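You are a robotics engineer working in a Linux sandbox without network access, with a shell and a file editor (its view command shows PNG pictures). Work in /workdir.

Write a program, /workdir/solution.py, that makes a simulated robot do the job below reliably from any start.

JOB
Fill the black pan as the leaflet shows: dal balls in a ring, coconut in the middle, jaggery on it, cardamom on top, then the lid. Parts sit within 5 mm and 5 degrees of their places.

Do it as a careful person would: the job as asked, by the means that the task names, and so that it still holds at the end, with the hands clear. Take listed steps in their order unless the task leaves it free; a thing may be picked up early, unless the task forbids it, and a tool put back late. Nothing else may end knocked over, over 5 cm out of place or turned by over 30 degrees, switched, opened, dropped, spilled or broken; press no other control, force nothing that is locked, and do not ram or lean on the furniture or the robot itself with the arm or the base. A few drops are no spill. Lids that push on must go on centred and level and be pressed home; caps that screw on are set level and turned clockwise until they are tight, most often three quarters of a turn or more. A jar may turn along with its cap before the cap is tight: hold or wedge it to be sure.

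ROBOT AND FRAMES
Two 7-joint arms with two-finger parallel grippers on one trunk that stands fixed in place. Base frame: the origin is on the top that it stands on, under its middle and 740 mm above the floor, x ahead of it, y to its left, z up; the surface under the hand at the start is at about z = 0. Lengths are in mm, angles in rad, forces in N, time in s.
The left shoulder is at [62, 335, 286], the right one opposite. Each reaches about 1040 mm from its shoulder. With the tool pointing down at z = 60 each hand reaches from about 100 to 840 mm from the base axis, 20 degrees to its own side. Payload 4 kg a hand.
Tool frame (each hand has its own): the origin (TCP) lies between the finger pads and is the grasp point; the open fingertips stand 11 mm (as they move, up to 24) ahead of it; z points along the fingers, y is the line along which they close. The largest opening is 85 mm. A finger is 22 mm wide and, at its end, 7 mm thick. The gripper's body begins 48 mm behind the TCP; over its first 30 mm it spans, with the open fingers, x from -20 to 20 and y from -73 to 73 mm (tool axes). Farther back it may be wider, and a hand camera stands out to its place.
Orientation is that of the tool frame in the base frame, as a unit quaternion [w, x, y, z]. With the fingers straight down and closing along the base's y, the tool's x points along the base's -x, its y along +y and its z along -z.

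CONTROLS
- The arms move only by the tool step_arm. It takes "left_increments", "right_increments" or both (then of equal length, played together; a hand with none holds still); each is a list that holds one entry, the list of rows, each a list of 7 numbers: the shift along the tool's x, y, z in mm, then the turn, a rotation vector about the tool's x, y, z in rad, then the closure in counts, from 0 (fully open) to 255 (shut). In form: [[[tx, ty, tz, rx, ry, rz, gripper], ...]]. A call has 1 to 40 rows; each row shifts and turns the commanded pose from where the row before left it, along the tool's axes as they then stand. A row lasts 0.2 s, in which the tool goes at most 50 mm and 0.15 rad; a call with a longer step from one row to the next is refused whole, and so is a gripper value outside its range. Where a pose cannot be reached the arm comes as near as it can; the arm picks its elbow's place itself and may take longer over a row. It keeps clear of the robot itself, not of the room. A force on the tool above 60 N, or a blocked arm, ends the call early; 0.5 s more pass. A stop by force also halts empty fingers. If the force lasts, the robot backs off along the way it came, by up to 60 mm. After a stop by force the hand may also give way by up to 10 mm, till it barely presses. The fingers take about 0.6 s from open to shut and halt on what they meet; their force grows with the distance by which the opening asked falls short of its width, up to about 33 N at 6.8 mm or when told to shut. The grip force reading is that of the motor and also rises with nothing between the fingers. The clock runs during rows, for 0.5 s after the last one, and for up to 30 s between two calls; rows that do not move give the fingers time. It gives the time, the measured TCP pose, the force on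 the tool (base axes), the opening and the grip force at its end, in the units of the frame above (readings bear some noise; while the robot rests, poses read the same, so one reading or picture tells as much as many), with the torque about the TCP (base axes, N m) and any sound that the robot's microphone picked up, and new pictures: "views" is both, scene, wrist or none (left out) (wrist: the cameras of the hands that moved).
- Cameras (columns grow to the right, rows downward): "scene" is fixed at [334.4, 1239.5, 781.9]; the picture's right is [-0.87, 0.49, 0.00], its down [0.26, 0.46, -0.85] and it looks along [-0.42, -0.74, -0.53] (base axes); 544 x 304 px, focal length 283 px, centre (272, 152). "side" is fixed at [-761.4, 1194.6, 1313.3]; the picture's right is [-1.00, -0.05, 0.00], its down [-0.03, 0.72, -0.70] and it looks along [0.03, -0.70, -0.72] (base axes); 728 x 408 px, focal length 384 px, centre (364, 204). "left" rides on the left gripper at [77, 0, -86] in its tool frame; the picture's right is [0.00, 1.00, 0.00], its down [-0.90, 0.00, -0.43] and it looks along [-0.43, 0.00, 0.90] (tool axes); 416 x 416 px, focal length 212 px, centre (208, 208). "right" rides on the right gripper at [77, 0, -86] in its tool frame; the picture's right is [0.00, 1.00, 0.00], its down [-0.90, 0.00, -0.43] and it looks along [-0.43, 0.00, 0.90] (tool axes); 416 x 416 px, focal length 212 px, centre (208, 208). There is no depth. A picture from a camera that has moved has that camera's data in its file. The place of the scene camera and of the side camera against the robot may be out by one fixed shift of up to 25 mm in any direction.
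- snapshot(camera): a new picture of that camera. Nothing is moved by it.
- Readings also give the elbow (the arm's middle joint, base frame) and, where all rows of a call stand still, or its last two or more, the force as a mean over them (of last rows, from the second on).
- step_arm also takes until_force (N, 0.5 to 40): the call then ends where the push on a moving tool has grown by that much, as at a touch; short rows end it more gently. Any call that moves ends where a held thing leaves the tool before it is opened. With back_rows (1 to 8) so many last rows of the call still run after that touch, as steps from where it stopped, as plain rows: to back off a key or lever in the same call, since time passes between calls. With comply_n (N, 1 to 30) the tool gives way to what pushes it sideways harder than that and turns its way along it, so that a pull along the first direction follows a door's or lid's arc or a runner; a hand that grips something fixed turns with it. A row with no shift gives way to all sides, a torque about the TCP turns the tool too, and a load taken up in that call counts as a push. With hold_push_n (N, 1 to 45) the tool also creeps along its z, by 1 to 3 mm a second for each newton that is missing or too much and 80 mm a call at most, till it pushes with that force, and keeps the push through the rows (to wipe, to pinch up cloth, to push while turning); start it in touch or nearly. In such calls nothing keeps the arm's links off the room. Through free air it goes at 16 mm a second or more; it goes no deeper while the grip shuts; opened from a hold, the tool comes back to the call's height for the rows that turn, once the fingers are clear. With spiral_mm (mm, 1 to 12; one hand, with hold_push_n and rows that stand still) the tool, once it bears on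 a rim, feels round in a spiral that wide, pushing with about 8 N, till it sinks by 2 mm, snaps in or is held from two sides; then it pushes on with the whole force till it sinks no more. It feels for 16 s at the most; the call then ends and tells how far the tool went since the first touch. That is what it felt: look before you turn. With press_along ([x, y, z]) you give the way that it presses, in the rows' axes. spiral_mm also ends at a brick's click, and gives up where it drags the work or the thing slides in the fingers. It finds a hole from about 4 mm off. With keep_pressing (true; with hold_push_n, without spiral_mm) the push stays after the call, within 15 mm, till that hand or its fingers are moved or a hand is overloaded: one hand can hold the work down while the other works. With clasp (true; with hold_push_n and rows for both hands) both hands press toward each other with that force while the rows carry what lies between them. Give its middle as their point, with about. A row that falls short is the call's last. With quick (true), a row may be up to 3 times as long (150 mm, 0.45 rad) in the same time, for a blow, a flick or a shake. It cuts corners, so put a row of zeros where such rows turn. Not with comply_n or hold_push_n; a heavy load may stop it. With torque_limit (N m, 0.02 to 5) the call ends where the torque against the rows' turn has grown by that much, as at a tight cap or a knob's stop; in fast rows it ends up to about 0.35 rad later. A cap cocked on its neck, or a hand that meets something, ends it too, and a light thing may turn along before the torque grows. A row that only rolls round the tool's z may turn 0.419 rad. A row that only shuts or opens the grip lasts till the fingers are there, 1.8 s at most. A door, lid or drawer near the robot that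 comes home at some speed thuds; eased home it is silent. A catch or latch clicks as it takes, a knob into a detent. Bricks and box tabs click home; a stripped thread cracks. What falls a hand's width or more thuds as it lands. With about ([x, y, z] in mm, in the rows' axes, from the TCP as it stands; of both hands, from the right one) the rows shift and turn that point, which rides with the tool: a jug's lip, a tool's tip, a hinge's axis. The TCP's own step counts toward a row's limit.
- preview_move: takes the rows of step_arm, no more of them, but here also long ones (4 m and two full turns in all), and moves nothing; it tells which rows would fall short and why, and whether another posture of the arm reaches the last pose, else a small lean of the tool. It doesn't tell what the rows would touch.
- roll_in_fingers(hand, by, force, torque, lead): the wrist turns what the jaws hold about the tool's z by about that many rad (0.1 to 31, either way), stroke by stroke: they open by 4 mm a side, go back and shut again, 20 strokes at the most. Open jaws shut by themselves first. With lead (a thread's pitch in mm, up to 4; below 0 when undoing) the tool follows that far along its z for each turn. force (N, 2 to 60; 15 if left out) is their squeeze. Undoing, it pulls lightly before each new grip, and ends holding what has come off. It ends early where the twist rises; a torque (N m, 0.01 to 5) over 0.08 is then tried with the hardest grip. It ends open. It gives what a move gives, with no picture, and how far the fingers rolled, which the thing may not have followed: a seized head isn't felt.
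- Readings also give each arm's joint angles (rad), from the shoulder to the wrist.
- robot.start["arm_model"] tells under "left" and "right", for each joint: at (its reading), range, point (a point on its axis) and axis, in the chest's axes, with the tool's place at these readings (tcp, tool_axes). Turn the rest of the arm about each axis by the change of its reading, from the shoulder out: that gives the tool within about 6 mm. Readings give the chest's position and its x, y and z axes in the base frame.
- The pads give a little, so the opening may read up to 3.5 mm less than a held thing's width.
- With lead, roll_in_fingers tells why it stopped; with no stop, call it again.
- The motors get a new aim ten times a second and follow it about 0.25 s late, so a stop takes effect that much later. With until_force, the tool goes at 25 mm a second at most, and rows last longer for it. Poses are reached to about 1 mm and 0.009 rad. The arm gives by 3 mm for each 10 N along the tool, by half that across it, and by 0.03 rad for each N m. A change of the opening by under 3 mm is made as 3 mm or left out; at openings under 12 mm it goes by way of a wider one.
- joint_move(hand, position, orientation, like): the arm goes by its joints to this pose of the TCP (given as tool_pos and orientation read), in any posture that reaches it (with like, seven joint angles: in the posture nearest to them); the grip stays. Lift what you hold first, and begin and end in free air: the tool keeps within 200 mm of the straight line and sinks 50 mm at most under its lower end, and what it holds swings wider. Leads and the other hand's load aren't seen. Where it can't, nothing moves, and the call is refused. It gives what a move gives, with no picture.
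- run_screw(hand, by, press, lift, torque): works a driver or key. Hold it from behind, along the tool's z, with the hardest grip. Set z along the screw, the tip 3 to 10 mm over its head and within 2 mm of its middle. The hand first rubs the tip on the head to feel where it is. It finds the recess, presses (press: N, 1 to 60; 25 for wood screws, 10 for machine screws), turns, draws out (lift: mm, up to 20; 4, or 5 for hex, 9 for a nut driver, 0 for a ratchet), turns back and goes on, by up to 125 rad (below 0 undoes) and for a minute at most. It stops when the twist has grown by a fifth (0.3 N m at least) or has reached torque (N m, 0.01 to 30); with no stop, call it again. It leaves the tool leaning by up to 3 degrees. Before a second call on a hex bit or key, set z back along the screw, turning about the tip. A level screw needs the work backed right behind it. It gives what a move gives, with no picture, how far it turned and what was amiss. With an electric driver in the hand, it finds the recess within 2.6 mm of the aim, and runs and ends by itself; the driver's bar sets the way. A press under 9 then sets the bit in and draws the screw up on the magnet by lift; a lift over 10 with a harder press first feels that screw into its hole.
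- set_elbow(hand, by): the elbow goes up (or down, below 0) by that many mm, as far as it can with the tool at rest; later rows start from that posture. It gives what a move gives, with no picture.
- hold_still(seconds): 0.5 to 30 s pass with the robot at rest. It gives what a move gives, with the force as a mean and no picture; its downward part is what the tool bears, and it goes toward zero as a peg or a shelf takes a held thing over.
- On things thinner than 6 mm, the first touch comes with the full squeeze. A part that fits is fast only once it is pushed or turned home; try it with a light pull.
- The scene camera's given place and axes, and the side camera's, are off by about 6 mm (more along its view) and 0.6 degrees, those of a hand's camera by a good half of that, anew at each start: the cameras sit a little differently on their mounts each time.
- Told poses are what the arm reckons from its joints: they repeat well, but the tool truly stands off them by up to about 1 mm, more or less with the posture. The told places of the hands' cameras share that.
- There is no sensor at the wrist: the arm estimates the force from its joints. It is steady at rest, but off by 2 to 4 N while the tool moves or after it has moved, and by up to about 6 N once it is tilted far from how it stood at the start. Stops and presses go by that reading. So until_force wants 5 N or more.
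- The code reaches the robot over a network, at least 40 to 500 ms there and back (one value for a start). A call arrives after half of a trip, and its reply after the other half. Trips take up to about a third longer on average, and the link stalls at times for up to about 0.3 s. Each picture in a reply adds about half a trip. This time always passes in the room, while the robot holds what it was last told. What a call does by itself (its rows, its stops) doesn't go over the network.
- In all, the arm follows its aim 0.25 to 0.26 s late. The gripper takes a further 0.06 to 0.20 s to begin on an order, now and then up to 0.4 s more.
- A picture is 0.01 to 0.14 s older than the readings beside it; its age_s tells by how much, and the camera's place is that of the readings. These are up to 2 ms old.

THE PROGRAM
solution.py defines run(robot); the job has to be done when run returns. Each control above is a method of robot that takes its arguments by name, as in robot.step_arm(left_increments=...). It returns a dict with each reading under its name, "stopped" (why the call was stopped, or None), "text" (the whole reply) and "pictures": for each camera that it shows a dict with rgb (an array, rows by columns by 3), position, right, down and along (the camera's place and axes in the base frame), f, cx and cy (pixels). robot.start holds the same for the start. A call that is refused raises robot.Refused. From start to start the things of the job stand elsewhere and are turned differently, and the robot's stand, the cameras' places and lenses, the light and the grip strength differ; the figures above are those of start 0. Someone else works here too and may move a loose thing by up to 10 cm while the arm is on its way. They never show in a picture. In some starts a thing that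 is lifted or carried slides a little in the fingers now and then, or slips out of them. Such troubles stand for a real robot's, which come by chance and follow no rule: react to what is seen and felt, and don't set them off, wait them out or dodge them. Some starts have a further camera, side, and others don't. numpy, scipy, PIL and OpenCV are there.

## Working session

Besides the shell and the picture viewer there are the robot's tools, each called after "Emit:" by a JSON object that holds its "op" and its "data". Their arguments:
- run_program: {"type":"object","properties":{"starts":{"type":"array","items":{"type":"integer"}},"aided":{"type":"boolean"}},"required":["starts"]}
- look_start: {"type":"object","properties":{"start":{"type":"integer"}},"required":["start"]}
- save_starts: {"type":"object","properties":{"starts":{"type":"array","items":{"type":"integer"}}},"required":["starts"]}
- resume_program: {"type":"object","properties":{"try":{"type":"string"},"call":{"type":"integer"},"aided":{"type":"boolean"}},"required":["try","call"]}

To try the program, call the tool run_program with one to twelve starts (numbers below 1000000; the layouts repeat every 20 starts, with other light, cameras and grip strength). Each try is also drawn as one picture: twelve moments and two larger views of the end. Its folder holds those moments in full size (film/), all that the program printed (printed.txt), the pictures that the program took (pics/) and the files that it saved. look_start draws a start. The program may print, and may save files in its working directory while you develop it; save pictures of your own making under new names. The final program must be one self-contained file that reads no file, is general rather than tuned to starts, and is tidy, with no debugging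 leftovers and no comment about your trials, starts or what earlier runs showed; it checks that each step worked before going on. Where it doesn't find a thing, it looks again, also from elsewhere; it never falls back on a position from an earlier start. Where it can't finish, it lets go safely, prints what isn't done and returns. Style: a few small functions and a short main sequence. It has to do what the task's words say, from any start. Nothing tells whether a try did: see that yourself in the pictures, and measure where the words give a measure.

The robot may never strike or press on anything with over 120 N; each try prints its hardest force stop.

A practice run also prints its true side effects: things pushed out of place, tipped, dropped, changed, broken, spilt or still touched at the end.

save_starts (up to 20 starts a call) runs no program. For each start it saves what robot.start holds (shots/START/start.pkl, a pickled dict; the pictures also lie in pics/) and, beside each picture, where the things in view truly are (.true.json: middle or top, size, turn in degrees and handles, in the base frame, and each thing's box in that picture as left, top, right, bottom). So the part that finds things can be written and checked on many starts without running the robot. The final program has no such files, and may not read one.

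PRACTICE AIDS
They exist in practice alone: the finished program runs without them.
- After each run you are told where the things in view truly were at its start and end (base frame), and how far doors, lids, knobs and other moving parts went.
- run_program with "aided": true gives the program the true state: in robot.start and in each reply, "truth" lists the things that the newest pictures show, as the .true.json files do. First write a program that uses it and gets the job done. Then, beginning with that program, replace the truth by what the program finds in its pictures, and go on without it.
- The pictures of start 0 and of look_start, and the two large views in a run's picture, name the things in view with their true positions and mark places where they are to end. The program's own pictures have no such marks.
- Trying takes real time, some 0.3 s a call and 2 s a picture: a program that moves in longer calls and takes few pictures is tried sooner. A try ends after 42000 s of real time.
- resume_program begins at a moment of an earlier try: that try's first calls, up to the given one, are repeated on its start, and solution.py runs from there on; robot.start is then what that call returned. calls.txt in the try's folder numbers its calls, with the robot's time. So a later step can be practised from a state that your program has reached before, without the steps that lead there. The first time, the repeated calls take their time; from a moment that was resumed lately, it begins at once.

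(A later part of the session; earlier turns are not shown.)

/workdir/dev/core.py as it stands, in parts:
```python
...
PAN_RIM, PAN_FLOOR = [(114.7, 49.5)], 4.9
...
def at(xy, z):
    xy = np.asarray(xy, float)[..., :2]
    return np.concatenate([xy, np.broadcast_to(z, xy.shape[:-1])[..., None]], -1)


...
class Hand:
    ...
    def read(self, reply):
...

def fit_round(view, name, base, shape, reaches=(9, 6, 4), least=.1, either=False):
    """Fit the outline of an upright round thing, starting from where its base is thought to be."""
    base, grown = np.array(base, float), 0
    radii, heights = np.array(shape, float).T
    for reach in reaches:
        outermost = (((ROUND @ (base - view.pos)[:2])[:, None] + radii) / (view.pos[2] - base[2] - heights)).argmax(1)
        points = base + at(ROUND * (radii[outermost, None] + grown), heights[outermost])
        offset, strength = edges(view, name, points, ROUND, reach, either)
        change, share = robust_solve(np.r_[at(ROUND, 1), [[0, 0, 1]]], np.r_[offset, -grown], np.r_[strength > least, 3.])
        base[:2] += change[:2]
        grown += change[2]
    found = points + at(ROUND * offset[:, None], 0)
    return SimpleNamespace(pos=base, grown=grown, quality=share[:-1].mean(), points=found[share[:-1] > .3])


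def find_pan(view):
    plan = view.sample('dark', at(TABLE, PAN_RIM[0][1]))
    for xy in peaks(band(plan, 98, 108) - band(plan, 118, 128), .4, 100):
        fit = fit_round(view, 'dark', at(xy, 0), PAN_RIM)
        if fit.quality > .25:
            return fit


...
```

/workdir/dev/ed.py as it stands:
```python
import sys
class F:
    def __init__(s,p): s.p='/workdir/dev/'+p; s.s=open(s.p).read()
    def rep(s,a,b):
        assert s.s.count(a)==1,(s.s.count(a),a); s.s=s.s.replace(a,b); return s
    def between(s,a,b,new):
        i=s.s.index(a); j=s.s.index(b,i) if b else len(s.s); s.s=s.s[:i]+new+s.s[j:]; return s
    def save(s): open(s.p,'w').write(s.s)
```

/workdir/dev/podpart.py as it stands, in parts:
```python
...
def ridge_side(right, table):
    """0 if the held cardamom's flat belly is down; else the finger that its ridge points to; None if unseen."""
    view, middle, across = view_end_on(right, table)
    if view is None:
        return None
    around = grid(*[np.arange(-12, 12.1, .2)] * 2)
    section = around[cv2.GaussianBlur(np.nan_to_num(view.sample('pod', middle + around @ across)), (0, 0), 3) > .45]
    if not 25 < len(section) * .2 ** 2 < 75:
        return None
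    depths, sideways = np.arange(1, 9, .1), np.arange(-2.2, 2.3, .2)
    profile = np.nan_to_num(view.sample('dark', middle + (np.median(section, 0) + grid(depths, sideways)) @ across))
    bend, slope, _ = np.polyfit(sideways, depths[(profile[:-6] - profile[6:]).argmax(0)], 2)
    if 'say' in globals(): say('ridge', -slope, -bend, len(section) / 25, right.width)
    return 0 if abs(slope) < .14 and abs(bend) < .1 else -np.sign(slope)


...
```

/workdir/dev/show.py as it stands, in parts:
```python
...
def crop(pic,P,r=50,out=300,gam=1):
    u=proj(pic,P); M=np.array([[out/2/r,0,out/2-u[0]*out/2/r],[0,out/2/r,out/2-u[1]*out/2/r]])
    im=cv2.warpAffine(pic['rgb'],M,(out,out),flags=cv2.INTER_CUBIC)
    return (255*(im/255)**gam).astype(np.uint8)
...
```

```bash
cd /workdir && cat > /tmp/e.py <<'E'
import sys; sys.path.insert(0,'/workdir/dev')
from ed import F
F('core.py').rep("def fit_round(view, name, base, shape, reaches=(9, 6, 4), least","def fit_round(view, name, base, shape, reaches, least").rep("at(xy, 0), PAN_RIM)","at(xy, 0), PAN_RIM, (16, 9, 6, 4))").save()
E
python3 /tmp/e.py; grep -n "fit_round(" dev/core.py dev/podpart.py dev/lidpart.py | cut -c1-150; for d in runs/03[0-9]_* runs/041_*; do [ -f $d/trace.txt ] && echo "$d balls picks: $(grep -c 'pick (R T ball' $d/trace.txt) fail $(grep 'pick (R T ball' $d/trace.txt | grep -c False) toppled $(grep -c 'fit_toppled (ball' $d/trace.txt) coc $(grep -c 'pick (R T coco' $d/trace.txt) jag $(grep -c 'pick (R T jag' $d/trace.txt) $(grep -h SCORE $d/trace.txt | grep -o ' t[0-9]*' | tr -d '\n')"; done; cat dev/tail_o.py
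```

```text
dev/core.py:347:def fit_round(view, name, base, shape, reaches, least=.1, either=False):
dev/core.py:365:        fit = fit_round(view, 'dark', at(xy, 0), PAN_RIM, (16, 9, 6, 4))
dev/core.py:408:        return fit_round(view, 'light', base, PARTS[kind].shape[1:], (4, 3, 2.5), .03, either=True)
dev/core.py:409:    rough = fit_round(view, kind, base, PARTS[kind].shape, (7, 5))
dev/core.py:410:    fine = fit_round(view, 'warm', rough.pos, PARTS[kind].shape, (3.5, 3.5), .04)
dev/core.py:653:        fit = fit_round(view, name, place, PARTS[kind].shape[step == 6:], reaches)
runs/030_start10 balls picks: 6 fail 0 toppled 0 coc 1 jag 1 
runs/030_start13 balls picks: 6 fail 0 toppled 0 coc 1 jag 2 
runs/031_start1 balls picks: 6 fail 0 toppled 0 coc 1 jag 4  t0 t0 t0 t0 t0
runs/031_start16 balls picks: 6 fail 0 toppled 0 coc 1 jag 1  t0 t0 t0 t0 t0
runs/031_start18 balls picks: 9 fail 2 toppled 0 coc 1 jag 1  t0 t0 t0 t0 t0
runs/031_start4 balls picks: 7 fail 1 toppled 0 coc 1 jag 1  t0 t0 t0 t0 t0
runs/032_start1 balls picks: 0 fail 0 toppled 0 coc 0 jag 0  t0 t0 t0 t26 t0
runs/033_start1 balls picks: 0 fail 0 toppled 0 coc 0 jag 0  t0 t0 t0 t26 t0
runs/034_start1 balls picks: 6 fail 0 toppled 0 coc 1 jag 1  t0 t0 t0 t0 t0
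runs/034_start17 balls picks: 6 fail 0 toppled 0 coc 3 jag 1  t0 t0 t0 t0 t0
runs/034_start3 balls picks: 6 fail 0 toppled 0 coc 1 jag 1  t0 t0 t0 t0 t0
runs/034_start7 balls picks: 8 fail 2 toppled 0 coc 3 jag 1  t0 t0 t0 t0 t0
runs/035_start14 balls picks: 6 fail 0 toppled 0 coc 1 jag 2  t0 t0 t0 t0 t0
runs/035_start17 balls picks: 7 fail 1 toppled 0 coc 2 jag 1  t0 t0 t0 t0 t0
runs/035_start19 balls picks: 6 fail 0 toppled 0 coc 1 jag 1  t0 t0 t0 t0 t0
runs/035_start7 balls picks: 6 fail 0 toppled 0 coc 3 jag 1  t0 t0 t0 t0 t0
runs/036_start1 balls picks: 0 fail 0 toppled 0 coc 0 jag 0  t0 t0 t0 t26 t0
runs/037_start1 balls picks: 0 fail 0 toppled 0 coc 0 jag 0  t0 t0 t0 t26 t0
runs/038_start0 balls picks: 6 fail 0 toppled 0 coc 1 jag 1  t0 t0 t0 t0 t0
runs/038_start11 balls picks: 8 fail 0 toppled 0 coc 2 jag 1  t0 t0 t0 t0 t0
runs/038_start12 balls picks: 6 fail 0 toppled 0 coc 1 jag 1  t0 t0 t0 t0 t0
runs/038_start15 balls picks: 6 fail 0 toppled 0 coc 2 jag 1  t0 t0 t0 t0 t0
runs/038_start5 balls picks: 6 fail 0 toppled 0 coc 1 jag 1  t0 t0 t0 t0 t0
runs/038_start6 balls picks: 6 fail 0 toppled 0 coc 1 jag 1  t0 t0 t0 t0 t0
runs/038_start8 balls picks: 6 fail 0 toppled 0 coc 1 jag 1  t0 t0 t0 t0 t0
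runs/038_start9 balls picks: 7 fail 0 toppled 0 coc 1 jag 1  t0 t0 t0 t0 t0
runs/039_start15 balls picks: 0 fail 0 toppled 0 coc 0 jag 0  t0 t0 t0 t0 t5
runs/041_start12 balls picks: 6 fail 0 toppled 0 coc 2 jag 1  t0 t0 t0 t0 t0
runs/041_start41 balls picks: 6 fail 0 toppled 0 coc 1 jag 1  t0 t0 t0 t0 t0
runs/041_start42 balls picks: 6 fail 0 toppled 0 coc 2 jag 1  t0 t0 t0 t0 t0
runs/041_start43 balls picks: 6 fail 0 toppled 0 coc 1 jag 1  t0 t0 t0 t0 t0
runs/041_start44 balls picks: 6 fail 0 toppled 0 coc 1 jag 1  t0 t0 t0 t0 t0
runs/041_start47 balls picks: 6 fail 0 toppled 0 coc 1 jag 1  t0 t0 t0 t0 t0
runs/041_start50 balls picks: 6 fail 0 toppled 0 coc 1 jag 1  t0 t0 t0 t0 t0
runs/041_start53 balls picks: 7 fail 0 toppled 0 coc 1 jag 1  t0 t0 t0 t0 t0
runs/041_start54 balls picks: 6 fail 0 toppled 0 coc 1 jag 1  t0 t0 t0 t0 t0
runs/041_start57 balls picks: 7 fail 0 toppled 0 coc 1 jag 1  t0 t0 t0 t0 t0


def dev_run(robot):
    rng = np.random.default_rng(int(abs(robot.start['pictures']['left']['rgb'].astype(int).sum())) % 100000)
    real = robot.step_arm; left_drops = [7]
    def step_arm(**k):
        for h in HANDS:
            key = h.name + '_increments'
            if key in k and h.holding and left_drops[0] and 'until_force' not in k and h.pos[2] > 60:
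                rows = k[key][0]
                if len(rows) >= 3 and np.abs(np.array(rows)[:, :3]).sum() > 30 and rng.random() < .035 * len(rows):
                    i = int(rng.integers(len(rows) - 2)); left_drops[0] -= 1
                    wide = round(255 * (1 - min(h.width + 14, 85) / 85.3))
                    for r in rows[i:]: r[6] = wide
                    rows += [[0.] * 6 + [wide]] * min(2, 40 - len(rows))
                    say('FORCED DROP', h, h.width, i, len(rows), h.pos)
                    r = real(**k)
                    return real(**{key: [[[0.] * 6 + [round(255 * (1 - h.opening / 85.3))]] * 4]})
        return real(**k)
    robot.step_arm = step_arm
    _run(robot)
```

```bash
cd /workdir && grep -E "FORCED|SCORE|toppled|pick |tip_over" runs/044_start66/trace.txt | cut -c1-170; grep -E "FORCED|SCORE|toppled|pick |tip_over" runs/044_start72/trace.txt | cut -c1-170; python3 - <<'E'
import glob,os
from PIL import Image
import numpy as np
t=[]
for d in ('044_start66','044_start72'):
    fs=sorted(glob.glob(f'/workdir/runs/{d}/pics/*_right.png'))
    print(d,[os.path.basename(f) for f in fs[-4:]])
    for f in fs[-2:]:
        t.append(np.array(Image.open(f).convert('RGB').crop((58,0,358,290)).resize((600,580),Image.BICUBIC)))
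Image.fromarray(np.vstack([np.hstack(t[:2]),np.hstack(t[2:])])).save('/tmp/c.png')
E
```

```text
69  pick (R T ball [ 416.9 -158.2    4.2] 0) -> True
90  pick (R T ball [ 342.2 -163.5    4.2] 0) -> True
92   FORCED DROP R 44.50 4 10 [ 342.8 -162.   135.1]
111  pick (R T ball [ 268.1 -168.7    4.2] 0) -> False
131  pick (R T ball [ 326.9 -175.6    4.2] 1) -> True
155  pick (R T ball [ 423.2 -232.6    4.2] 0) -> True
177  pick (R T ball [295.1  16.2   4.9] 0) -> True
197  pick (R T ball [305.7  11.8   4.9] 0) -> True
215  pick (R T ball [305.9  12.2   4.9] 0) -> True
235  pick (R T ball [304.9  11.7   4.9] 0) -> True
256  pick (R T ball [ 348.  -238.1    4.2] 0) -> True
258   FORCED DROP R 43.90 0 8 [ 347.8 -236.3  135.4]
284  pick (R T ball [ 414.  -186.6    4.2] 0) -> True
310  pick (R T ball [ 273.4 -243.5    4.2] 0) -> True
310   FORCED DROP R 43.90 0 10 [ 275.1 -243.2   91.8]
332  pick (R T ball [ 288.  -216.6    4.2] 0) -> True
353  pick (R T coconut [ 420.4 -331.8    4.2] 0) -> True
375  pick (R T jaggery [ 332.3 -317.2    4.2] 0) -> True
399   FORCED DROP R 7.90 3 9 [ 333.4 -386.3  149.7]
490   tip_over (L T [ 6.6  0.  21.3] 17 1.15) -> None
533   FORCED DROP R 7.90 1 10 [ 409.6 -229.2  150.6]
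601   tip_over (L T [ 6.6 -0.  21.3] 17 1.15) -> None
623   FORCED DROP R 7.90 2 8 [ 396.6 -345.1  149.5]
712   tip_over (L T [ 6.6  0.  21.3] 17 1.15) -> None
804   tip_over (L T [ 6.6 -0.  21.3] 17 1.15) -> None
SCORE balls 0.9 1.0 1.9 3.4 3.2 1.8 z22 t180 | coc 1.0 z15 t0 | jag 2.0 z36 t0 | car 2.2 z51 t0 y0 | lid 1.0 z76 t0 y1
69  pick (R T ball [361.  -99.1   4.2] 0) -> True
94  pick (R T ball [ 287.3 -105.6    4.2] 0) -> True
96   FORCED DROP R 44.10 1 10 [ 287.2 -103.6  135.8]
116  pick (R T ball [260.6   1.8   0. ] 0) -> False
128  pick (R T ball [260.5   1.4   0. ] 1) -> False
145  fit_toppled (ball [260.5   1.6] 0.00) -> <pos=[259.7  -2.8  22.6] tilt=1.19 towards=-2.09>
174   FORCED DROP L 42.90 2 7 [ 332.4 -185.   122.8]
182  tip_over (L T 24.50 1.12) -> None
206  pick (R T ball [ 212.8 -112.1    4.2] 2) -> True
208   FORCED DROP R 44.10 2 10 [ 213.5 -110.   134.4]
246  pick (R T ball [219.7 -36.6   0. ] 2) -> True
269  pick (R T ball [ 368.6 -173.5    4.2] 0) -> True
271   FORCED DROP R 44.10 2 11 [ 369.9 -173.8  135. ]
295  pick (R T ball [337.1 -71.6   4.2] 0) -> True
295   FORCED DROP R 44.10 0 10 [338.5 -72.1  92. ]
320  pick (R T ball [337.5 -74.    4.2] 0) -> True
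342  pick (R T ball [ 293.1 -177.9    4.2] 0) -> True
368  pick (R T ball [ 219.5 -186.2    4.2] 0) -> True
394  pick (R T ball [ 306.9 -188.     4.2] 0) -> True
419  pick (R T coconut [ 371.6 -277.8    4.2] 0) -> True
419   FORCED DROP R 49.50 0 13 [ 373.4 -278.7   91.5]
441  pick (R T coconut [ 372.9 -278.4    4.2] 0) -> True
441   FORCED DROP R 50.30 3 13 [ 373.2 -280.1   92.6]
467  pick (R T coconut [ 351.7 -149.6    4.2] 0) -> True
490  pick (R T jaggery [ 279.6 -258.6    4.2] 0) -> True
SCORE balls 0.5 3.8 0.9 1.2 0.7 2.4 z22 t180 | coc 2.0 z15 t0 | jag 2.9 z36 t0 | car 2.8 z51 t0 y0 | lid 0.3 z76 t0 y0
044_start66 ['883_right.png', '913_right.png', '920_right.png', '923_right.png']
044_start72 ['559_right.png', '590_right.png', '596_right.png', '599_right.png']
```

View /tmp/c.png

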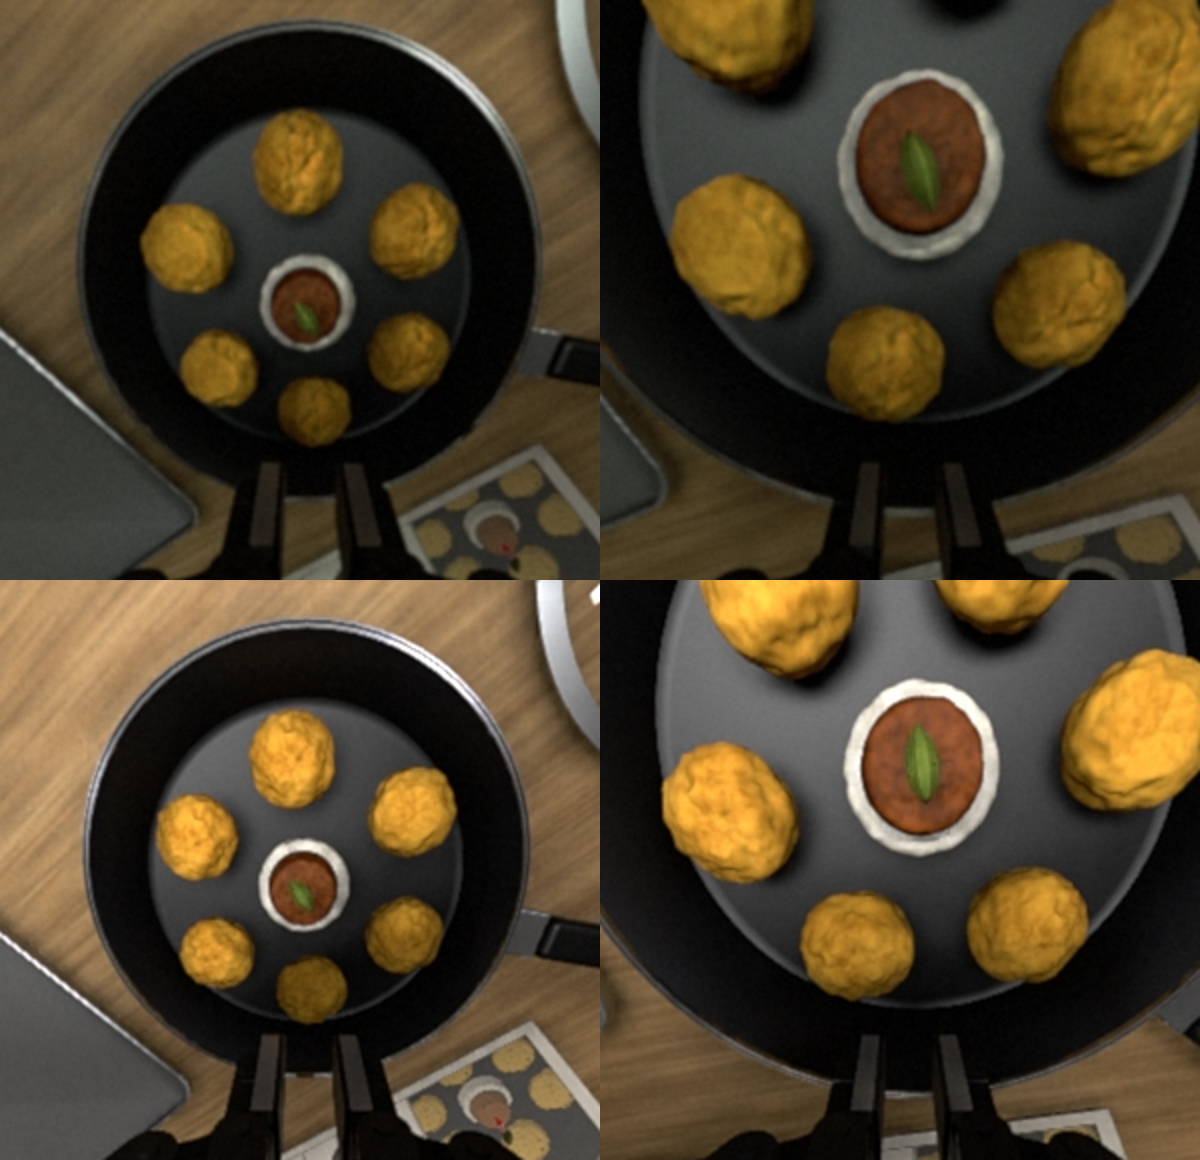

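```bash
cd /workdir && sed -i "/if 'say' in globals()/d" dev/podpart.py && cat > /tmp/e.py <<'E'
import sys; sys.path.insert(0,'/workdir/dev')
from ed import F
F('podpart.py').rep("    bend, slope, _ = np.polyfit","    bend, slope, _ = np.polyfit").save()
E
python3 /tmp/e.py; grep -n "say\|truth" dev/core.py dev/podpart.py dev/lidpart.py dev/mainpart.py; dev/mk.sh; python3 -m pyflakes solution.py 2>&1 | head; python3 - <<'E'
import ast,re
s=open('/workdir/solution.py').read(); t=ast.parse(s)
names=[n.name for n in ast.walk(t) if isinstance(n,(ast.FunctionDef,ast.ClassDef))]+[x.id for n in t.body if isinstance(n,ast.Assign) for x in ast.walk(n.targets[0]) if isinstance(x,ast.Name)]
print([n for n in names if len(re.findall(r'\b'+n+r'\b',s))<2]); print(len([n for n in ast.walk(t) if isinstance(n,ast.FunctionDef)]), max(map(len,s.split('\n'))))
E
dev/mk.sh dev/trace.py
```

```text
1145 solution.py
python3.13: No module named pyflakes
[]
104 128
1235 solution.py
```

Emit:
{"op": "run_program", "data": {"starts": [69,81,82,83,86,87,90,94,96,98], "aided": true}}

```text
start 69: the program ran to its end; ended at 1593 s after 756 calls; force stops 0; side effects: none; picture: runs/045_start69/film.png
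truly, at the start (base frame, mm): black puran pan middle [407.0, 41.0, 25.0], turned -94.0 degrees; dal ball middle [283.0, -212.0, 21.0], turned 85.0 degrees; dal ball middle [277.0, -287.0, 21.0], turned 135.0 degrees; dal ball middle [358.0, -218.0, 21.0], turned -175.0 degrees; dal ball middle [351.0, -293.0, 21.0], turned -125.0 degrees; dal ball middle [433.0, -225.0, 21.0], turned -75.0 degrees; dal ball middle [426.0, -300.0, 21.0], turned -25.0 degrees; coconut cake middle [407.0, -399.0, 14.0], turned 85.0 degrees; jaggery block middle [323.0, -368.0, 15.0], turned 85.0 degrees; large cardamom middle [357.0, -446.0, 8.0], turned 86.0 degrees; glass lid middle [381.0, 298.0, 34.0], turned -94.0 degrees; puran leaflet middle [634.0, -141.0, 133.0], turned -94.0 degrees; orange t-shirt middle [377.0, -618.0, 36.0], its own corners (two of the hem, then the upper outer ends) [[373.0, -539.0, 5.0], [381.0, -611.0, 5.0], [279.0, -667.0, 5.0], [454.0, -563.0, 5.0]], the middle of its top edge [355.0, -702.0, 9.0], 21% lying open; washing basket middle [368.0, -615.0, 40.0], turned 180.0 degrees; ingredient tray middle [349.0, -318.0, 9.0], turned -95.0 degrees
truly, at the end (base frame, mm): black puran pan middle [407.0, 41.0, 25.0], turned -94.0 degrees; dal ball middle [431.0, 38.0, 22.0], turned 112.0 degrees; dal ball middle [308.0, -21.0, 22.0], turned 158.0 degrees; dal ball middle [375.0, 77.0, 22.0], turned 147.0 degrees; dal ball middle [365.0, -60.0, 22.0], turned -160.0 degrees; dal ball middle [311.0, 49.0, 22.0], turned -94.0 degrees; dal ball middle [470.0, -101.0, 21.0], turned -25.0 degrees; coconut cake middle [407.0, -399.0, 14.0], turned 85.0 degrees; jaggery block middle [323.0, -368.0, 15.0], turned 85.0 degrees; large cardamom middle [357.0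, -446.0, 8.0], turned 86.0 degrees; glass lid middle [381.0, 298.0, 34.0], turned -94.0 degrees; orange t-shirt middle [377.0, -618.0, 36.0], its own corners (two of the hem, then the upper outer ends) [[373.0, -539.0, 5.0], [381.0, -611.0, 5.0], [279.0, -667.0, 5.0], [454.0, -563.0, 5.0]], the middle of its top edge [355.0, -702.0, 9.0], 21% lying open; washing basket middle [368.0, -615.0, 40.0], turned 180.0 degrees; red napkin middle [393.0, 529.0, 15.0], its own corners [[360.0, 499.0, 1.0], [303.0, 559.0, 7.0], [362.0, 590.0, 3.0], [485.0, 433.0, 1.0]], 33% lying open; ingredient tray middle [349.0, -318.0, 9.0], turned -95.0 degrees
Not done: ball, coconut, jaggery, cardamom, lid (the ball could not be brought to its place).

start 81: the program ran to its end; ended at 716 s after 379 calls; force stops 0; side effects: none; picture: runs/045_start81/film.png
truly, at the start (base frame, mm): black puran pan middle [405.0, 175.0, 25.0], turned -90.0 degrees; dal ball middle [283.0, -60.0, 21.0], turned 90.0 degrees; dal ball middle [283.0, -135.0, 21.0], turned 140.0 degrees; dal ball middle [358.0, -60.0, 21.0], turned -170.0 degrees; dal ball middle [358.0, -135.0, 21.0], turned -120.0 degrees; dal ball middle [433.0, -60.0, 21.0], turned -70.0 degrees; dal ball middle [433.0, -135.0, 21.0], turned -20.0 degrees; coconut cake middle [423.0, -235.0, 14.0], turned 90.0 degrees; jaggery block middle [336.0, -212.0, 15.0], turned 90.0 degrees; large cardamom middle [475.0, -248.0, 16.0], turned 98.0 degrees; glass lid middle [359.0, 431.0, 34.0], turned -90.0 degrees; ingredient tray middle [358.0, -160.0, 9.0], turned -90.0 degrees; puran leaflet middle [645.0, 11.0, 133.0], turned -90.0 degrees; orange t-shirt middle [377.0, -468.0, 36.0], its own corners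 (two of the hem, then the upper outer ends) [[373.0, -389.0, 5.0], [381.0, -461.0, 5.0], [279.0, -517.0, 5.0], [454.0, -413.0, 5.0]], the middle of its top edge [355.0, -552.0, 9.0], 21% lying open; washing basket middle [368.0, -465.0, 40.0], turned -180.0 degrees
truly, at the end (base frame, mm): black puran pan middle [405.0, 175.0, 25.0], turned -90.0 degrees; dal ball middle [431.0, 175.0, 22.0], turned 123.0 degrees; dal ball middle [370.0, 72.0, 22.0], turned 82.0 degrees; dal ball middle [309.0, 175.0, 22.0], turned -158.0 degrees; dal ball middle [429.0, 106.0, 22.0], turned -114.0 degrees; dal ball middle [370.0, 211.0, 22.0], turned -156.0 degrees; dal ball middle [309.0, 103.0, 22.0], turned 44.0 degrees; coconut cake middle [370.0, 139.0, 15.0], turned 82.0 degrees; jaggery block middle [370.0, 140.0, 36.0], turned 124.0 degrees; glass lid middle [373.0, 140.0, 76.0], turned -90.0 degrees; orange t-shirt middle [377.0, -468.0, 36.0], its own corners (two of the hem, then the upper outer ends) [[373.0, -389.0, 5.0], [381.0, -461.0, 5.0], [279.0, -517.0, 5.0], [454.0, -413.0, 5.0]], the middle of its top edge [355.0, -552.0, 9.0], 21% lying open; washing basket middle [368.0, -465.0, 40.0], turned -180.0 degrees; red napkin middle [393.0, 679.0, 15.0], its own corners [[360.0, 650.0, 1.0], [303.0, 709.0, 7.0], [362.0, 740.0, 3.0], [485.0, 583.0, 1.0]], 33% lying open; ingredient tray middle [358.0, -160.0, 9.0], turned -90.0 degrees

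start 82: the program ran to its end; ended at 3071 s after 1606 calls; force stops 0; side effects: none; picture: runs/045_start82/film.png
truly, at the start (base frame, mm): black puran pan middle [402.0, 63.0, 25.0], turned -91.0 degrees; dal ball middle [283.0, -160.0, 21.0], turned 90.0 degrees; dal ball middle [283.0, -235.0, 21.0], turned 140.0 degrees; dal ball middle [358.0, -160.0, 21.0], turned -170.0 degrees; dal ball middle [358.0, -235.0, 21.0], turned -120.0 degrees; dal ball middle [433.0, -160.0, 21.0], turned -70.0 degrees; dal ball middle [433.0, -235.0, 21.0], turned -20.0 degrees; coconut cake middle [423.0, -335.0, 14.0], turned 90.0 degrees; jaggery block middle [336.0, -312.0, 15.0], turned 90.0 degrees; large cardamom middle [334.0, -381.0, 8.0], turned 141.0 degrees; glass lid middle [360.0, 319.0, 34.0], turned -91.0 degrees; ingredient tray middle [358.0, -260.0, 9.0], turned -90.0 degrees; puran leaflet middle [640.0, -104.0, 133.0], turned -91.0 degrees; orange t-shirt middle [377.0, -568.0, 36.0], its own corners (two of the hem, then the upper outer ends) [[373.0, -489.0, 5.0], [381.0, -561.0, 5.0], [279.0, -617.0, 5.0], [454.0, -513.0, 5.0]], the middle of its top edge [355.0, -652.0, 9.0], 21% lying open; washing basket middle [368.0, -565.0, 40.0], turned 180.0 degrees
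truly, at the end (base frame, mm): black puran pan middle [392.0, 56.0, 25.0], turned -90.0 degrees; dal ball middle [415.0, 54.0, 22.0], turned 110.0 degrees; dal ball middle [379.0, -260.0, 21.0], turned 83.0 degrees; dal ball middle [353.0, -152.0, 21.0], turned -100.0 degrees; dal ball middle [446.0, -154.0, 21.0], turned 143.0 degrees; dal ball middle [416.0, -11.0, 22.0], turned -23.0 degrees; coconut cake middle [355.0, 21.0, 15.0], turned 131.0 degrees; jaggery block middle [356.0, 21.0, 36.0], turned 137.0 degrees; large cardamom middle [279.0, -22.0, 9.0], turned -144.0 degrees; glass lid middle [360.0, 319.0, 34.0], turned -91.0 degrees; orange t-shirt middle [377.0, -568.0, 36.0], its own corners (two of the hem, then the upper outer ends) [[373.0, -489.0, 5.0], [381.0, -561.0, 5.0], [279.0, -617.0, 5.0], [454.0, -513.0, 5.0]], the middle of its top edge [355.0, -652.0, 9.0], 21% lying open; washing basket middle [368.0, -565.0, 40.0], turned 180.0 degrees; red napkin middle [393.0, 579.0, 15.0], its own corners [[360.0, 549.0, 1.0], [303.0, 609.0, 7.0], [362.0, 640.0, 3.0], [485.0, 483.0, 1.0]], 33% lying open; ingredient tray middle [360.0, -261.0, 9.0], turned -91.0 degrees
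Not done: cardamom, lid (the cardamom could not be brought to its place).

start 83: the program ran to its end; ended at 665 s after 349 calls; force stops 0; side effects: none; picture: runs/045_start83/film.png
truly, at the start (base frame, mm): black puran pan middle [403.0, 66.0, 25.0], turned -92.0 degrees; dal ball middle [280.0, -162.0, 21.0], turned 90.0 degrees; dal ball middle [280.0, -237.0, 21.0], turned 140.0 degrees; dal ball middle [355.0, -162.0, 21.0], turned -170.0 degrees; dal ball middle [355.0, -237.0, 21.0], turned -120.0 degrees; dal ball middle [430.0, -161.0, 21.0], turned -70.0 degrees; dal ball middle [430.0, -236.0, 21.0], turned -20.0 degrees; coconut cake middle [421.0, -336.0, 14.0], turned 90.0 degrees; jaggery block middle [334.0, -314.0, 15.0], turned 90.0 degrees; large cardamom middle [318.0, -393.0, 8.0], turned -108.0 degrees; glass lid middle [366.0, 323.0, 34.0], turned -92.0 degrees; puran leaflet middle [637.0, -106.0, 133.0], turned -92.0 degrees; ingredient tray middle [355.0, -262.0, 9.0], turned -90.0 degrees; orange t-shirt middle [377.0, -568.0, 36.0], its own corners (two of the hem, then the upper outer ends) [[373.0, -489.0, 5.0], [381.0, -561.0, 5.0], [279.0, -617.0, 5.0], [454.0, -513.0, 5.0]], the middle of its top edge [355.0, -652.0, 9.0], 21% lying open; washing basket middle [368.0, -565.0, 40.0], turned 180.0 degrees
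truly, at the end (base frame, mm): black puran pan middle [403.0, 66.0, 25.0], turned -92.0 degrees; dal ball middle [426.0, 66.0, 22.0], turned 110.0 degrees; dal ball middle [305.0, 3.0, 22.0], turned -160.0 degrees; dal ball middle [367.0, 102.0, 22.0], turned 146.0 degrees; dal ball middle [363.0, -37.0, 22.0], turned -163.0 degrees; dal ball middle [308.0, 70.0, 22.0], turned -96.0 degrees; dal ball middle [425.0, -4.0, 22.0], turned -23.0 degrees; coconut cake middle [367.0, 34.0, 15.0], turned 131.0 degrees; jaggery block middle [366.0, 33.0, 36.0], turned 137.0 degrees; glass lid middle [366.0, 32.0, 76.0], turned -91.0 degrees; orange t-shirt middle [377.0, -568.0, 36.0], its own corners (two of the hem, then the upper outer ends) [[373.0, -489.0, 5.0], [381.0, -561.0, 5.0], [279.0, -617.0, 5.0], [454.0, -513.0, 5.0]], the middle of its top edge [355.0, -652.0, 9.0], 21% lying open; washing basket middle [368.0, -565.0, 40.0], turned 180.0 degrees; red napkin middle [393.0, 579.0, 15.0], its own corners [[360.0, 549.0, 1.0], [303.0, 609.0, 7.0], [362.0, 640.0, 3.0], [485.0, 483.0, 1.0]], 33% lying open; ingredient tray middle [357.0, -262.0, 9.0], turned -89.0 degrees

start 86: the program ran to its end; ended at 700 s after 392 calls; force stops 0; side effects: none; picture: runs/045_start86/film.png
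truly, at the start (base frame, mm): black puran pan middle [403.0, 85.0, 25.0], turned -90.0 degrees; dal ball middle [267.0, -168.0, 21.0], turned 94.0 degrees; dal ball middle [273.0, -243.0, 21.0], turned 144.0 degrees; dal ball middle [341.0, -162.0, 21.0], turned -166.0 degrees; dal ball middle [347.0, -237.0, 21.0], turned -116.0 degrees; dal ball middle [416.0, -156.0, 21.0], turned -66.0 degrees; dal ball middle [422.0, -231.0, 21.0], turned -16.0 degrees; coconut cake middle [420.0, -332.0, 14.0], turned 94.0 degrees; jaggery block middle [331.0, -316.0, 15.0], turned 94.0 degrees; large cardamom middle [333.0, -385.0, 8.0], turned 137.0 degrees; glass lid middle [358.0, 340.0, 34.0], turned -90.0 degrees; ingredient tray middle [349.0, -262.0, 9.0], turned -86.0 degrees; puran leaflet middle [643.0, -80.0, 133.0], turned -90.0 degrees; orange t-shirt middle [378.0, -568.0, 36.0], its own corners (two of the hem, then the upper outer ends) [[373.0, -489.0, 5.0], [381.0, -561.0, 5.0], [279.0, -617.0, 5.0], [454.0, -513.0, 5.0]], the middle of its top edge [355.0, -652.0, 9.0], 21% lying open; washing basket middle [368.0, -565.0, 40.0], turned -180.0 degrees
truly, at the end (base frame, mm): black puran pan middle [403.0, 85.0, 25.0], turned -90.0 degrees; dal ball middle [309.0, 84.0, 22.0], turned 66.0 degrees; dal ball middle [428.0, 14.0, 22.0], turned 116.0 degrees; dal ball middle [367.0, 119.0, 22.0], turned 150.0 degrees; dal ball middle [368.0, -22.0, 22.0], turned -157.0 degrees; dal ball middle [427.0, 83.0, 22.0], turned -42.0 degrees; dal ball middle [308.0, 15.0, 22.0], turned 43.0 degrees; coconut cake middle [366.0, 50.0, 15.0], turned -136.0 degrees; jaggery block middle [367.0, 50.0, 36.0], turned 142.0 degrees; glass lid middle [367.0, 48.0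, 76.0], turned -89.0 degrees; orange t-shirt middle [378.0, -568.0, 36.0], its own corners (two of the hem, then the upper outer ends) [[373.0, -489.0, 5.0], [381.0, -561.0, 5.0], [279.0, -617.0, 5.0], [454.0, -513.0, 5.0]], the middle of its top edge [355.0, -652.0, 9.0], 21% lying open; washing basket middle [368.0, -565.0, 40.0], turned -180.0 degrees; red napkin middle [393.0, 579.0, 15.0], its own corners [[360.0, 550.0, 1.0], [303.0, 609.0, 7.0], [362.0, 640.0, 3.0], [485.0, 483.0, 1.0]], 33% lying open; ingredient tray middle [349.0, -262.0, 9.0], turned -86.0 degrees

start 87: the program ran to its end; ended at 636 s after 377 calls; force stops 0; side effects: none; picture: runs/045_start87/film.png
truly, at the start (base frame, mm): black puran pan middle [403.0, 100.0, 25.0], turned -89.0 degrees; dal ball middle [283.0, -160.0, 21.0], turned 90.0 degrees; dal ball middle [283.0, -235.0, 21.0], turned 140.0 degrees; dal ball middle [358.0, -160.0, 21.0], turned -170.0 degrees; dal ball middle [358.0, -235.0, 21.0], turned -120.0 degrees; dal ball middle [433.0, -160.0, 21.0], turned -70.0 degrees; dal ball middle [433.0, -235.0, 21.0], turned -20.0 degrees; coconut cake middle [423.0, -335.0, 14.0], turned 90.0 degrees; jaggery block middle [336.0, -312.0, 15.0], turned 90.0 degrees; large cardamom middle [304.0, -389.0, 8.0], turned 127.0 degrees; glass lid middle [354.0, 355.0, 34.0], turned -89.0 degrees; puran leaflet middle [645.0, -61.0, 133.0], turned -89.0 degrees; ingredient tray middle [358.0, -260.0, 9.0], turned -90.0 degrees; orange t-shirt middle [378.0, -568.0, 36.0], its own corners (two of the hem, then the upper outer ends) [[373.0, -489.0, 5.0], [381.0, -561.0, 5.0], [279.0, -617.0, 5.0], [454.0, -513.0, 5.0]], the middle of its top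 edge [355.0, -652.0, 9.0], 21% lying open; washing basket middle [368.0, -565.0, 40.0], turned -180.0 degrees
truly, at the end (base frame, mm): black puran pan middle [403.0, 100.0, 25.0], turned -89.0 degrees; dal ball middle [426.0, 100.0, 22.0], turned 112.0 degrees; dal ball middle [310.0, 30.0, 22.0], turned -158.0 degrees; dal ball middle [366.0, 134.0, 22.0], turned 147.0 degrees; dal ball middle [369.0, -3.0, 22.0], turned -162.0 degrees; dal ball middle [309.0, 99.0, 22.0], turned -94.0 degrees; dal ball middle [429.0, 34.0, 22.0], turned -21.0 degrees; coconut cake middle [367.0, 66.0, 15.0], turned 133.0 degrees; jaggery block middle [368.0, 65.0, 36.0], turned 139.0 degrees; glass lid middle [368.0, 63.0, 76.0], turned -90.0 degrees; orange t-shirt middle [378.0, -568.0, 36.0], its own corners (two of the hem, then the upper outer ends) [[373.0, -489.0, 5.0], [381.0, -561.0, 5.0], [279.0, -617.0, 5.0], [454.0, -513.0, 5.0]], the middle of its top edge [355.0, -652.0, 9.0], 21% lying open; washing basket middle [368.0, -565.0, 40.0], turned -180.0 degrees; red napkin middle [393.0, 579.0, 15.0], its own corners [[360.0, 550.0, 1.0], [303.0, 609.0, 7.0], [362.0, 640.0, 3.0], [485.0, 483.0, 1.0]], 33% lying open; ingredient tray middle [358.0, -260.0, 9.0], turned -90.0 degrees

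start 90: the program ran to its end; ended at 932 s after 463 calls; force stops 0; side effects: none; picture: runs/045_start90/film.png
truly, at the start (base frame, mm): black puran pan middle [411.0, 124.0, 25.0], turned -90.0 degrees; dal ball middle [283.0, -110.0, 21.0], turned 90.0 degrees; dal ball middle [283.0, -185.0, 21.0], turned 140.0 degrees; dal ball middle [358.0, -110.0, 21.0], turned -170.0 degrees; dal ball middle [358.0, -185.0, 21.0], turned -120.0 degrees; dal ball middle [433.0, -110.0, 21.0], turned -70.0 degrees; dal ball middle [433.0, -185.0, 21.0], turned -20.0 degrees; coconut cake middle [423.0, -285.0, 14.0], turned 90.0 degrees; jaggery block middle [336.0, -262.0, 15.0], turned 90.0 degrees; glass lid middle [366.0, 379.0, 34.0], turned -90.0 degrees; ingredient tray middle [358.0, -210.0, 9.0], turned -90.0 degrees; puran leaflet middle [651.0, -41.0, 133.0], turned -90.0 degrees; orange t-shirt middle [378.0, -518.0, 36.0], its own corners (two of the hem, then the upper outer ends) [[373.0, -439.0, 5.0], [381.0, -511.0, 5.0], [279.0, -567.0, 5.0], [454.0, -463.0, 5.0]], the middle of its top edge [355.0, -602.0, 9.0], 21% lying open; washing basket middle [368.0, -515.0, 40.0], turned -180.0 degrees
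truly, at the end (base frame, mm): black puran pan middle [411.0, 124.0, 25.0], turned -90.0 degrees; dal ball middle [435.0, 123.0, 22.0], turned 115.0 degrees; dal ball middle [316.0, 56.0, 22.0], turned -157.0 degrees; dal ball middle [377.0, 160.0, 22.0], turned 151.0 degrees; dal ball middle [376.0, 21.0, 22.0], turned -168.0 degrees; dal ball middle [316.0, 124.0, 22.0], turned -90.0 degrees; dal ball middle [436.0, 55.0, 22.0], turned -16.0 degrees; coconut cake middle [377.0, 89.0, 15.0], turned -155.0 degrees; jaggery block middle [375.0, 91.0, 36.0], turned 129.0 degrees; glass lid middle [374.0, 90.0, 76.0], turned -90.0 degrees; orange t-shirt middle [378.0, -518.0, 36.0], its own corners (two of the hem, then the upper outer ends) [[373.0, -439.0, 5.0], [381.0, -511.0, 5.0], [279.0, -567.0, 5.0], [454.0, -463.0, 5.0]], the middle of its top edge [355.0, -602.0, 9.0], 21% lying open; washing basket middle [368.0, -515.0, 40.0], turned -180.0 degrees; red napkin middle [393.0, 629.0, 15.0], its own corners [[360.0, 600.0, 1.0], [303.0, 659.0, 7.0], [362.0, 690.0, 3.0], [485.0, 533.0, 1.0]], 33% lying open; ingredient tray middle [361.0, -206.0, 9.0], turned -90.0 degrees

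start 94: the program ran to its end; ended at 1020 s after 505 calls; force stops 0; side effects: none; picture: runs/045_start94/film.png
truly, at the start (base frame, mm): black puran pan middle [410.0, 65.0, 25.0], turned -90.0 degrees; dal ball middle [283.0, -160.0, 21.0], turned 90.0 degrees; dal ball middle [283.0, -235.0, 21.0], turned 140.0 degrees; dal ball middle [358.0, -160.0, 21.0], turned -170.0 degrees; dal ball middle [358.0, -235.0, 21.0], turned -120.0 degrees; dal ball middle [433.0, -160.0, 21.0], turned -70.0 degrees; dal ball middle [433.0, -235.0, 21.0], turned -20.0 degrees; coconut cake middle [423.0, -335.0, 14.0], turned 90.0 degrees; jaggery block middle [336.0, -312.0, 15.0], turned 90.0 degrees; large cardamom middle [335.0, -422.0, 4.0], turned 112.0 degrees; glass lid middle [365.0, 320.0, 34.0], turned -90.0 degrees; puran leaflet middle [651.0, -99.0, 133.0], turned -90.0 degrees; ingredient tray middle [358.0, -260.0, 9.0], turned -90.0 degrees; orange t-shirt middle [378.0, -568.0, 36.0], its own corners (two of the hem, then the upper outer ends) [[373.0, -489.0, 5.0], [381.0, -561.0, 5.0], [279.0, -617.0, 5.0], [454.0, -513.0, 5.0]], the middle of its top edge [355.0, -652.0, 9.0], 21% lying open; washing basket middle [368.0, -565.0, 40.0], turned -180.0 degrees
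truly, at the end (base frame, mm): black puran pan middle [410.0, 65.0, 25.0], turned -90.0 degrees; dal ball middle [435.0, 64.0, 22.0], turned 109.0 degrees; dal ball middle [316.0, -4.0, 22.0], turned -162.0 degrees; dal ball middle [376.0, 100.0, 22.0], turned 144.0 degrees; dal ball middle [377.0, -39.0, 22.0], turned -155.0 degrees; dal ball middle [315.0, 66.0, 22.0], turned -97.0 degrees; dal ball middle [436.0, -4.0, 22.0], turned -14.0 degrees; coconut cake middle [375.0, 30.0, 15.0], turned 109.0 degrees; jaggery block middle [375.0, 31.0, 36.0], turned 136.0 degrees; glass lid middle [378.0, 28.0, 76.0], turned -88.0 degrees; orange t-shirt middle [378.0, -568.0, 36.0], its own corners (two of the hem, then the upper outer ends) [[373.0, -489.0, 5.0], [381.0, -561.0, 5.0], [279.0, -617.0, 5.0], [454.0, -513.0, 5.0]], the middle of its top edge [355.0, -652.0, 9.0], 21% lying open; washing basket middle [368.0, -565.0, 40.0], turned -180.0 degrees; red napkin middle [393.0, 579.0, 15.0], its own corners [[360.0, 550.0, 1.0], [303.0, 609.0, 7.0], [362.0, 640.0, 3.0], [485.0, 483.0, 1.0]], 33% lying open; ingredient tray middle [358.0, -262.0, 9.0], turned -90.0 degrees

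start 96: the program ran to its end; ended at 1206 s after 587 calls; force stops 0; side effects: none; picture: runs/045_start96/film.png
truly, at the start (base frame, mm): black puran pan middle [338.0, 203.0, 25.0], turned -91.0 degrees; dal ball middle [233.0, -60.0, 21.0], turned 90.0 degrees; dal ball middle [233.0, -135.0, 21.0], turned 140.0 degrees; dal ball middle [308.0, -60.0, 21.0], turned -170.0 degrees; dal ball middle [308.0, -135.0, 21.0], turned -120.0 degrees; dal ball middle [383.0, -60.0, 21.0], turned -70.0 degrees; dal ball middle [383.0, -135.0, 21.0], turned -20.0 degrees; coconut cake middle [373.0, -235.0, 14.0], turned 90.0 degrees; jaggery block middle [286.0, -212.0, 15.0], turned 90.0 degrees; large cardamom middle [251.0, -321.0, 4.0], turned 73.0 degrees; glass lid middle [298.0, 459.0, 34.0], turned -91.0 degrees; puran leaflet middle [574.0, 33.0, 133.0], turned -91.0 degrees; ingredient tray middle [308.0, -160.0, 9.0], turned -90.0 degrees; orange t-shirt middle [327.0, -468.0, 36.0], its own corners (two of the hem, then the upper outer ends) [[323.0, -389.0, 5.0], [331.0, -461.0, 5.0], [229.0, -517.0, 5.0], [404.0, -413.0, 5.0]], the middle of its top edge [305.0, -552.0, 9.0], 21% lying open; washing basket middle [318.0, -465.0, 40.0], turned -180.0 degrees
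truly, at the end (base frame, mm): black puran pan middle [338.0, 203.0, 25.0], turned -91.0 degrees; dal ball middle [362.0, 201.0, 22.0], turned 113.0 degrees; dal ball middle [242.0, 133.0, 22.0], turned -170.0 degrees; dal ball middle [241.0, 203.0, 22.0], turned -146.0 degrees; dal ball middle [302.0, 99.0, 22.0], turned -177.0 degrees; dal ball middle [304.0, 237.0, 22.0], turned -122.0 degrees; dal ball middle [361.0, 133.0, 22.0], turned -14.0 degrees; coconut cake middle [301.0, 167.0, 15.0], turned 166.0 degrees; jaggery block middle [300.0, 168.0, 36.0], turned 127.0 degrees; glass lid middle [305.0, 167.0, 76.0], turned -91.0 degrees; orange t-shirt middle [327.0, -468.0, 36.0], its own corners (two of the hem, then the upper outer ends) [[323.0, -389.0, 5.0], [331.0, -461.0, 5.0], [229.0, -517.0, 5.0], [404.0, -413.0, 5.0]], the middle of its top edge [305.0, -552.0, 9.0], 21% lying open; washing basket middle [318.0, -465.0, 40.0], turned -180.0 degrees; red napkin middle [343.0, 679.0, 15.0], its own corners [[310.0, 650.0, 1.0], [253.0, 709.0, 7.0], [312.0, 740.0, 3.0], [435.0, 583.0, 1.0]], 33% lying open; ingredient tray middle [308.0, -159.0, 9.0], turned -90.0 degrees

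start 98: the program ran to its end; ended at 640 s after 351 calls; force stops 0; side effects: none; picture: runs/045_start98/film.png
truly, at the start (base frame, mm): black puran pan middle [409.0, 74.0, 25.0], turned -90.0 degrees; dal ball middle [283.0, -160.0, 21.0], turned 90.0 degrees; dal ball middle [283.0, -235.0, 21.0], turned 140.0 degrees; dal ball middle [358.0, -160.0, 21.0], turned -170.0 degrees; dal ball middle [358.0, -235.0, 21.0], turned -120.0 degrees; dal ball middle [433.0, -160.0, 21.0], turned -70.0 degrees; dal ball middle [433.0, -235.0, 21.0], turned -20.0 degrees; coconut cake middle [423.0, -335.0, 14.0], turned 90.0 degrees; jaggery block middle [336.0, -312.0, 15.0], turned 90.0 degrees; large cardamom middle [414.0, -397.0, 9.0], turned 164.0 degrees; glass lid middle [366.0, 330.0, 34.0], turned -90.0 degrees; puran leaflet middle [648.0, -92.0, 133.0], turned -90.0 degrees; ingredient tray middle [358.0, -260.0, 9.0], turned -90.0 degrees; orange t-shirt middle [378.0, -568.0, 36.0], its own corners (two of the hem, then the upper outer ends) [[373.0, -489.0, 5.0], [381.0, -561.0, 5.0], [279.0, -617.0, 5.0], [454.0, -513.0, 5.0]], the middle of its top edge [355.0, -652.0, 9.0], 21% lying open; washing basket middle [368.0, -565.0, 40.0], turned -180.0 degrees
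truly, at the end (base frame, mm): black puran pan middle [409.0, 74.0, 25.0], turned -90.0 degrees; dal ball middle [435.0, 73.0, 22.0], turned 109.0 degrees; dal ball middle [315.0, 7.0, 22.0], turned -161.0 degrees; dal ball middle [315.0, 75.0, 22.0], turned -152.0 degrees; dal ball middle [374.0, -31.0, 22.0], turned -164.0 degrees; dal ball middle [374.0, 111.0, 22.0], turned -160.0 degrees; dal ball middle [434.0, 5.0, 22.0], turned -24.0 degrees; coconut cake middle [373.0, 41.0, 15.0], turned 130.0 degrees; jaggery block middle [373.0, 41.0, 36.0], turned 137.0 degrees; glass lid middle [375.0, 40.0, 76.0], turned -90.0 degrees; orange t-shirt middle [378.0, -568.0, 36.0], its own corners (two of the hem, then the upper outer ends) [[373.0, -489.0, 5.0], [381.0, -561.0, 5.0], [279.0, -617.0, 5.0], [454.0, -513.0, 5.0]], the middle of its top edge [355.0, -652.0, 9.0], 21% lying open; washing basket middle [368.0, -565.0, 40.0], turned -180.0 degrees; red napkin middle [393.0, 579.0, 15.0], its own corners [[360.0, 550.0, 1.0], [303.0, 609.0, 7.0], [362.0, 640.0, 3.0], [485.0, 483.0, 1.0]], 33% lying open; ingredient tray middle [358.0, -260.0, 9.0], turned -90.0 degrees
```

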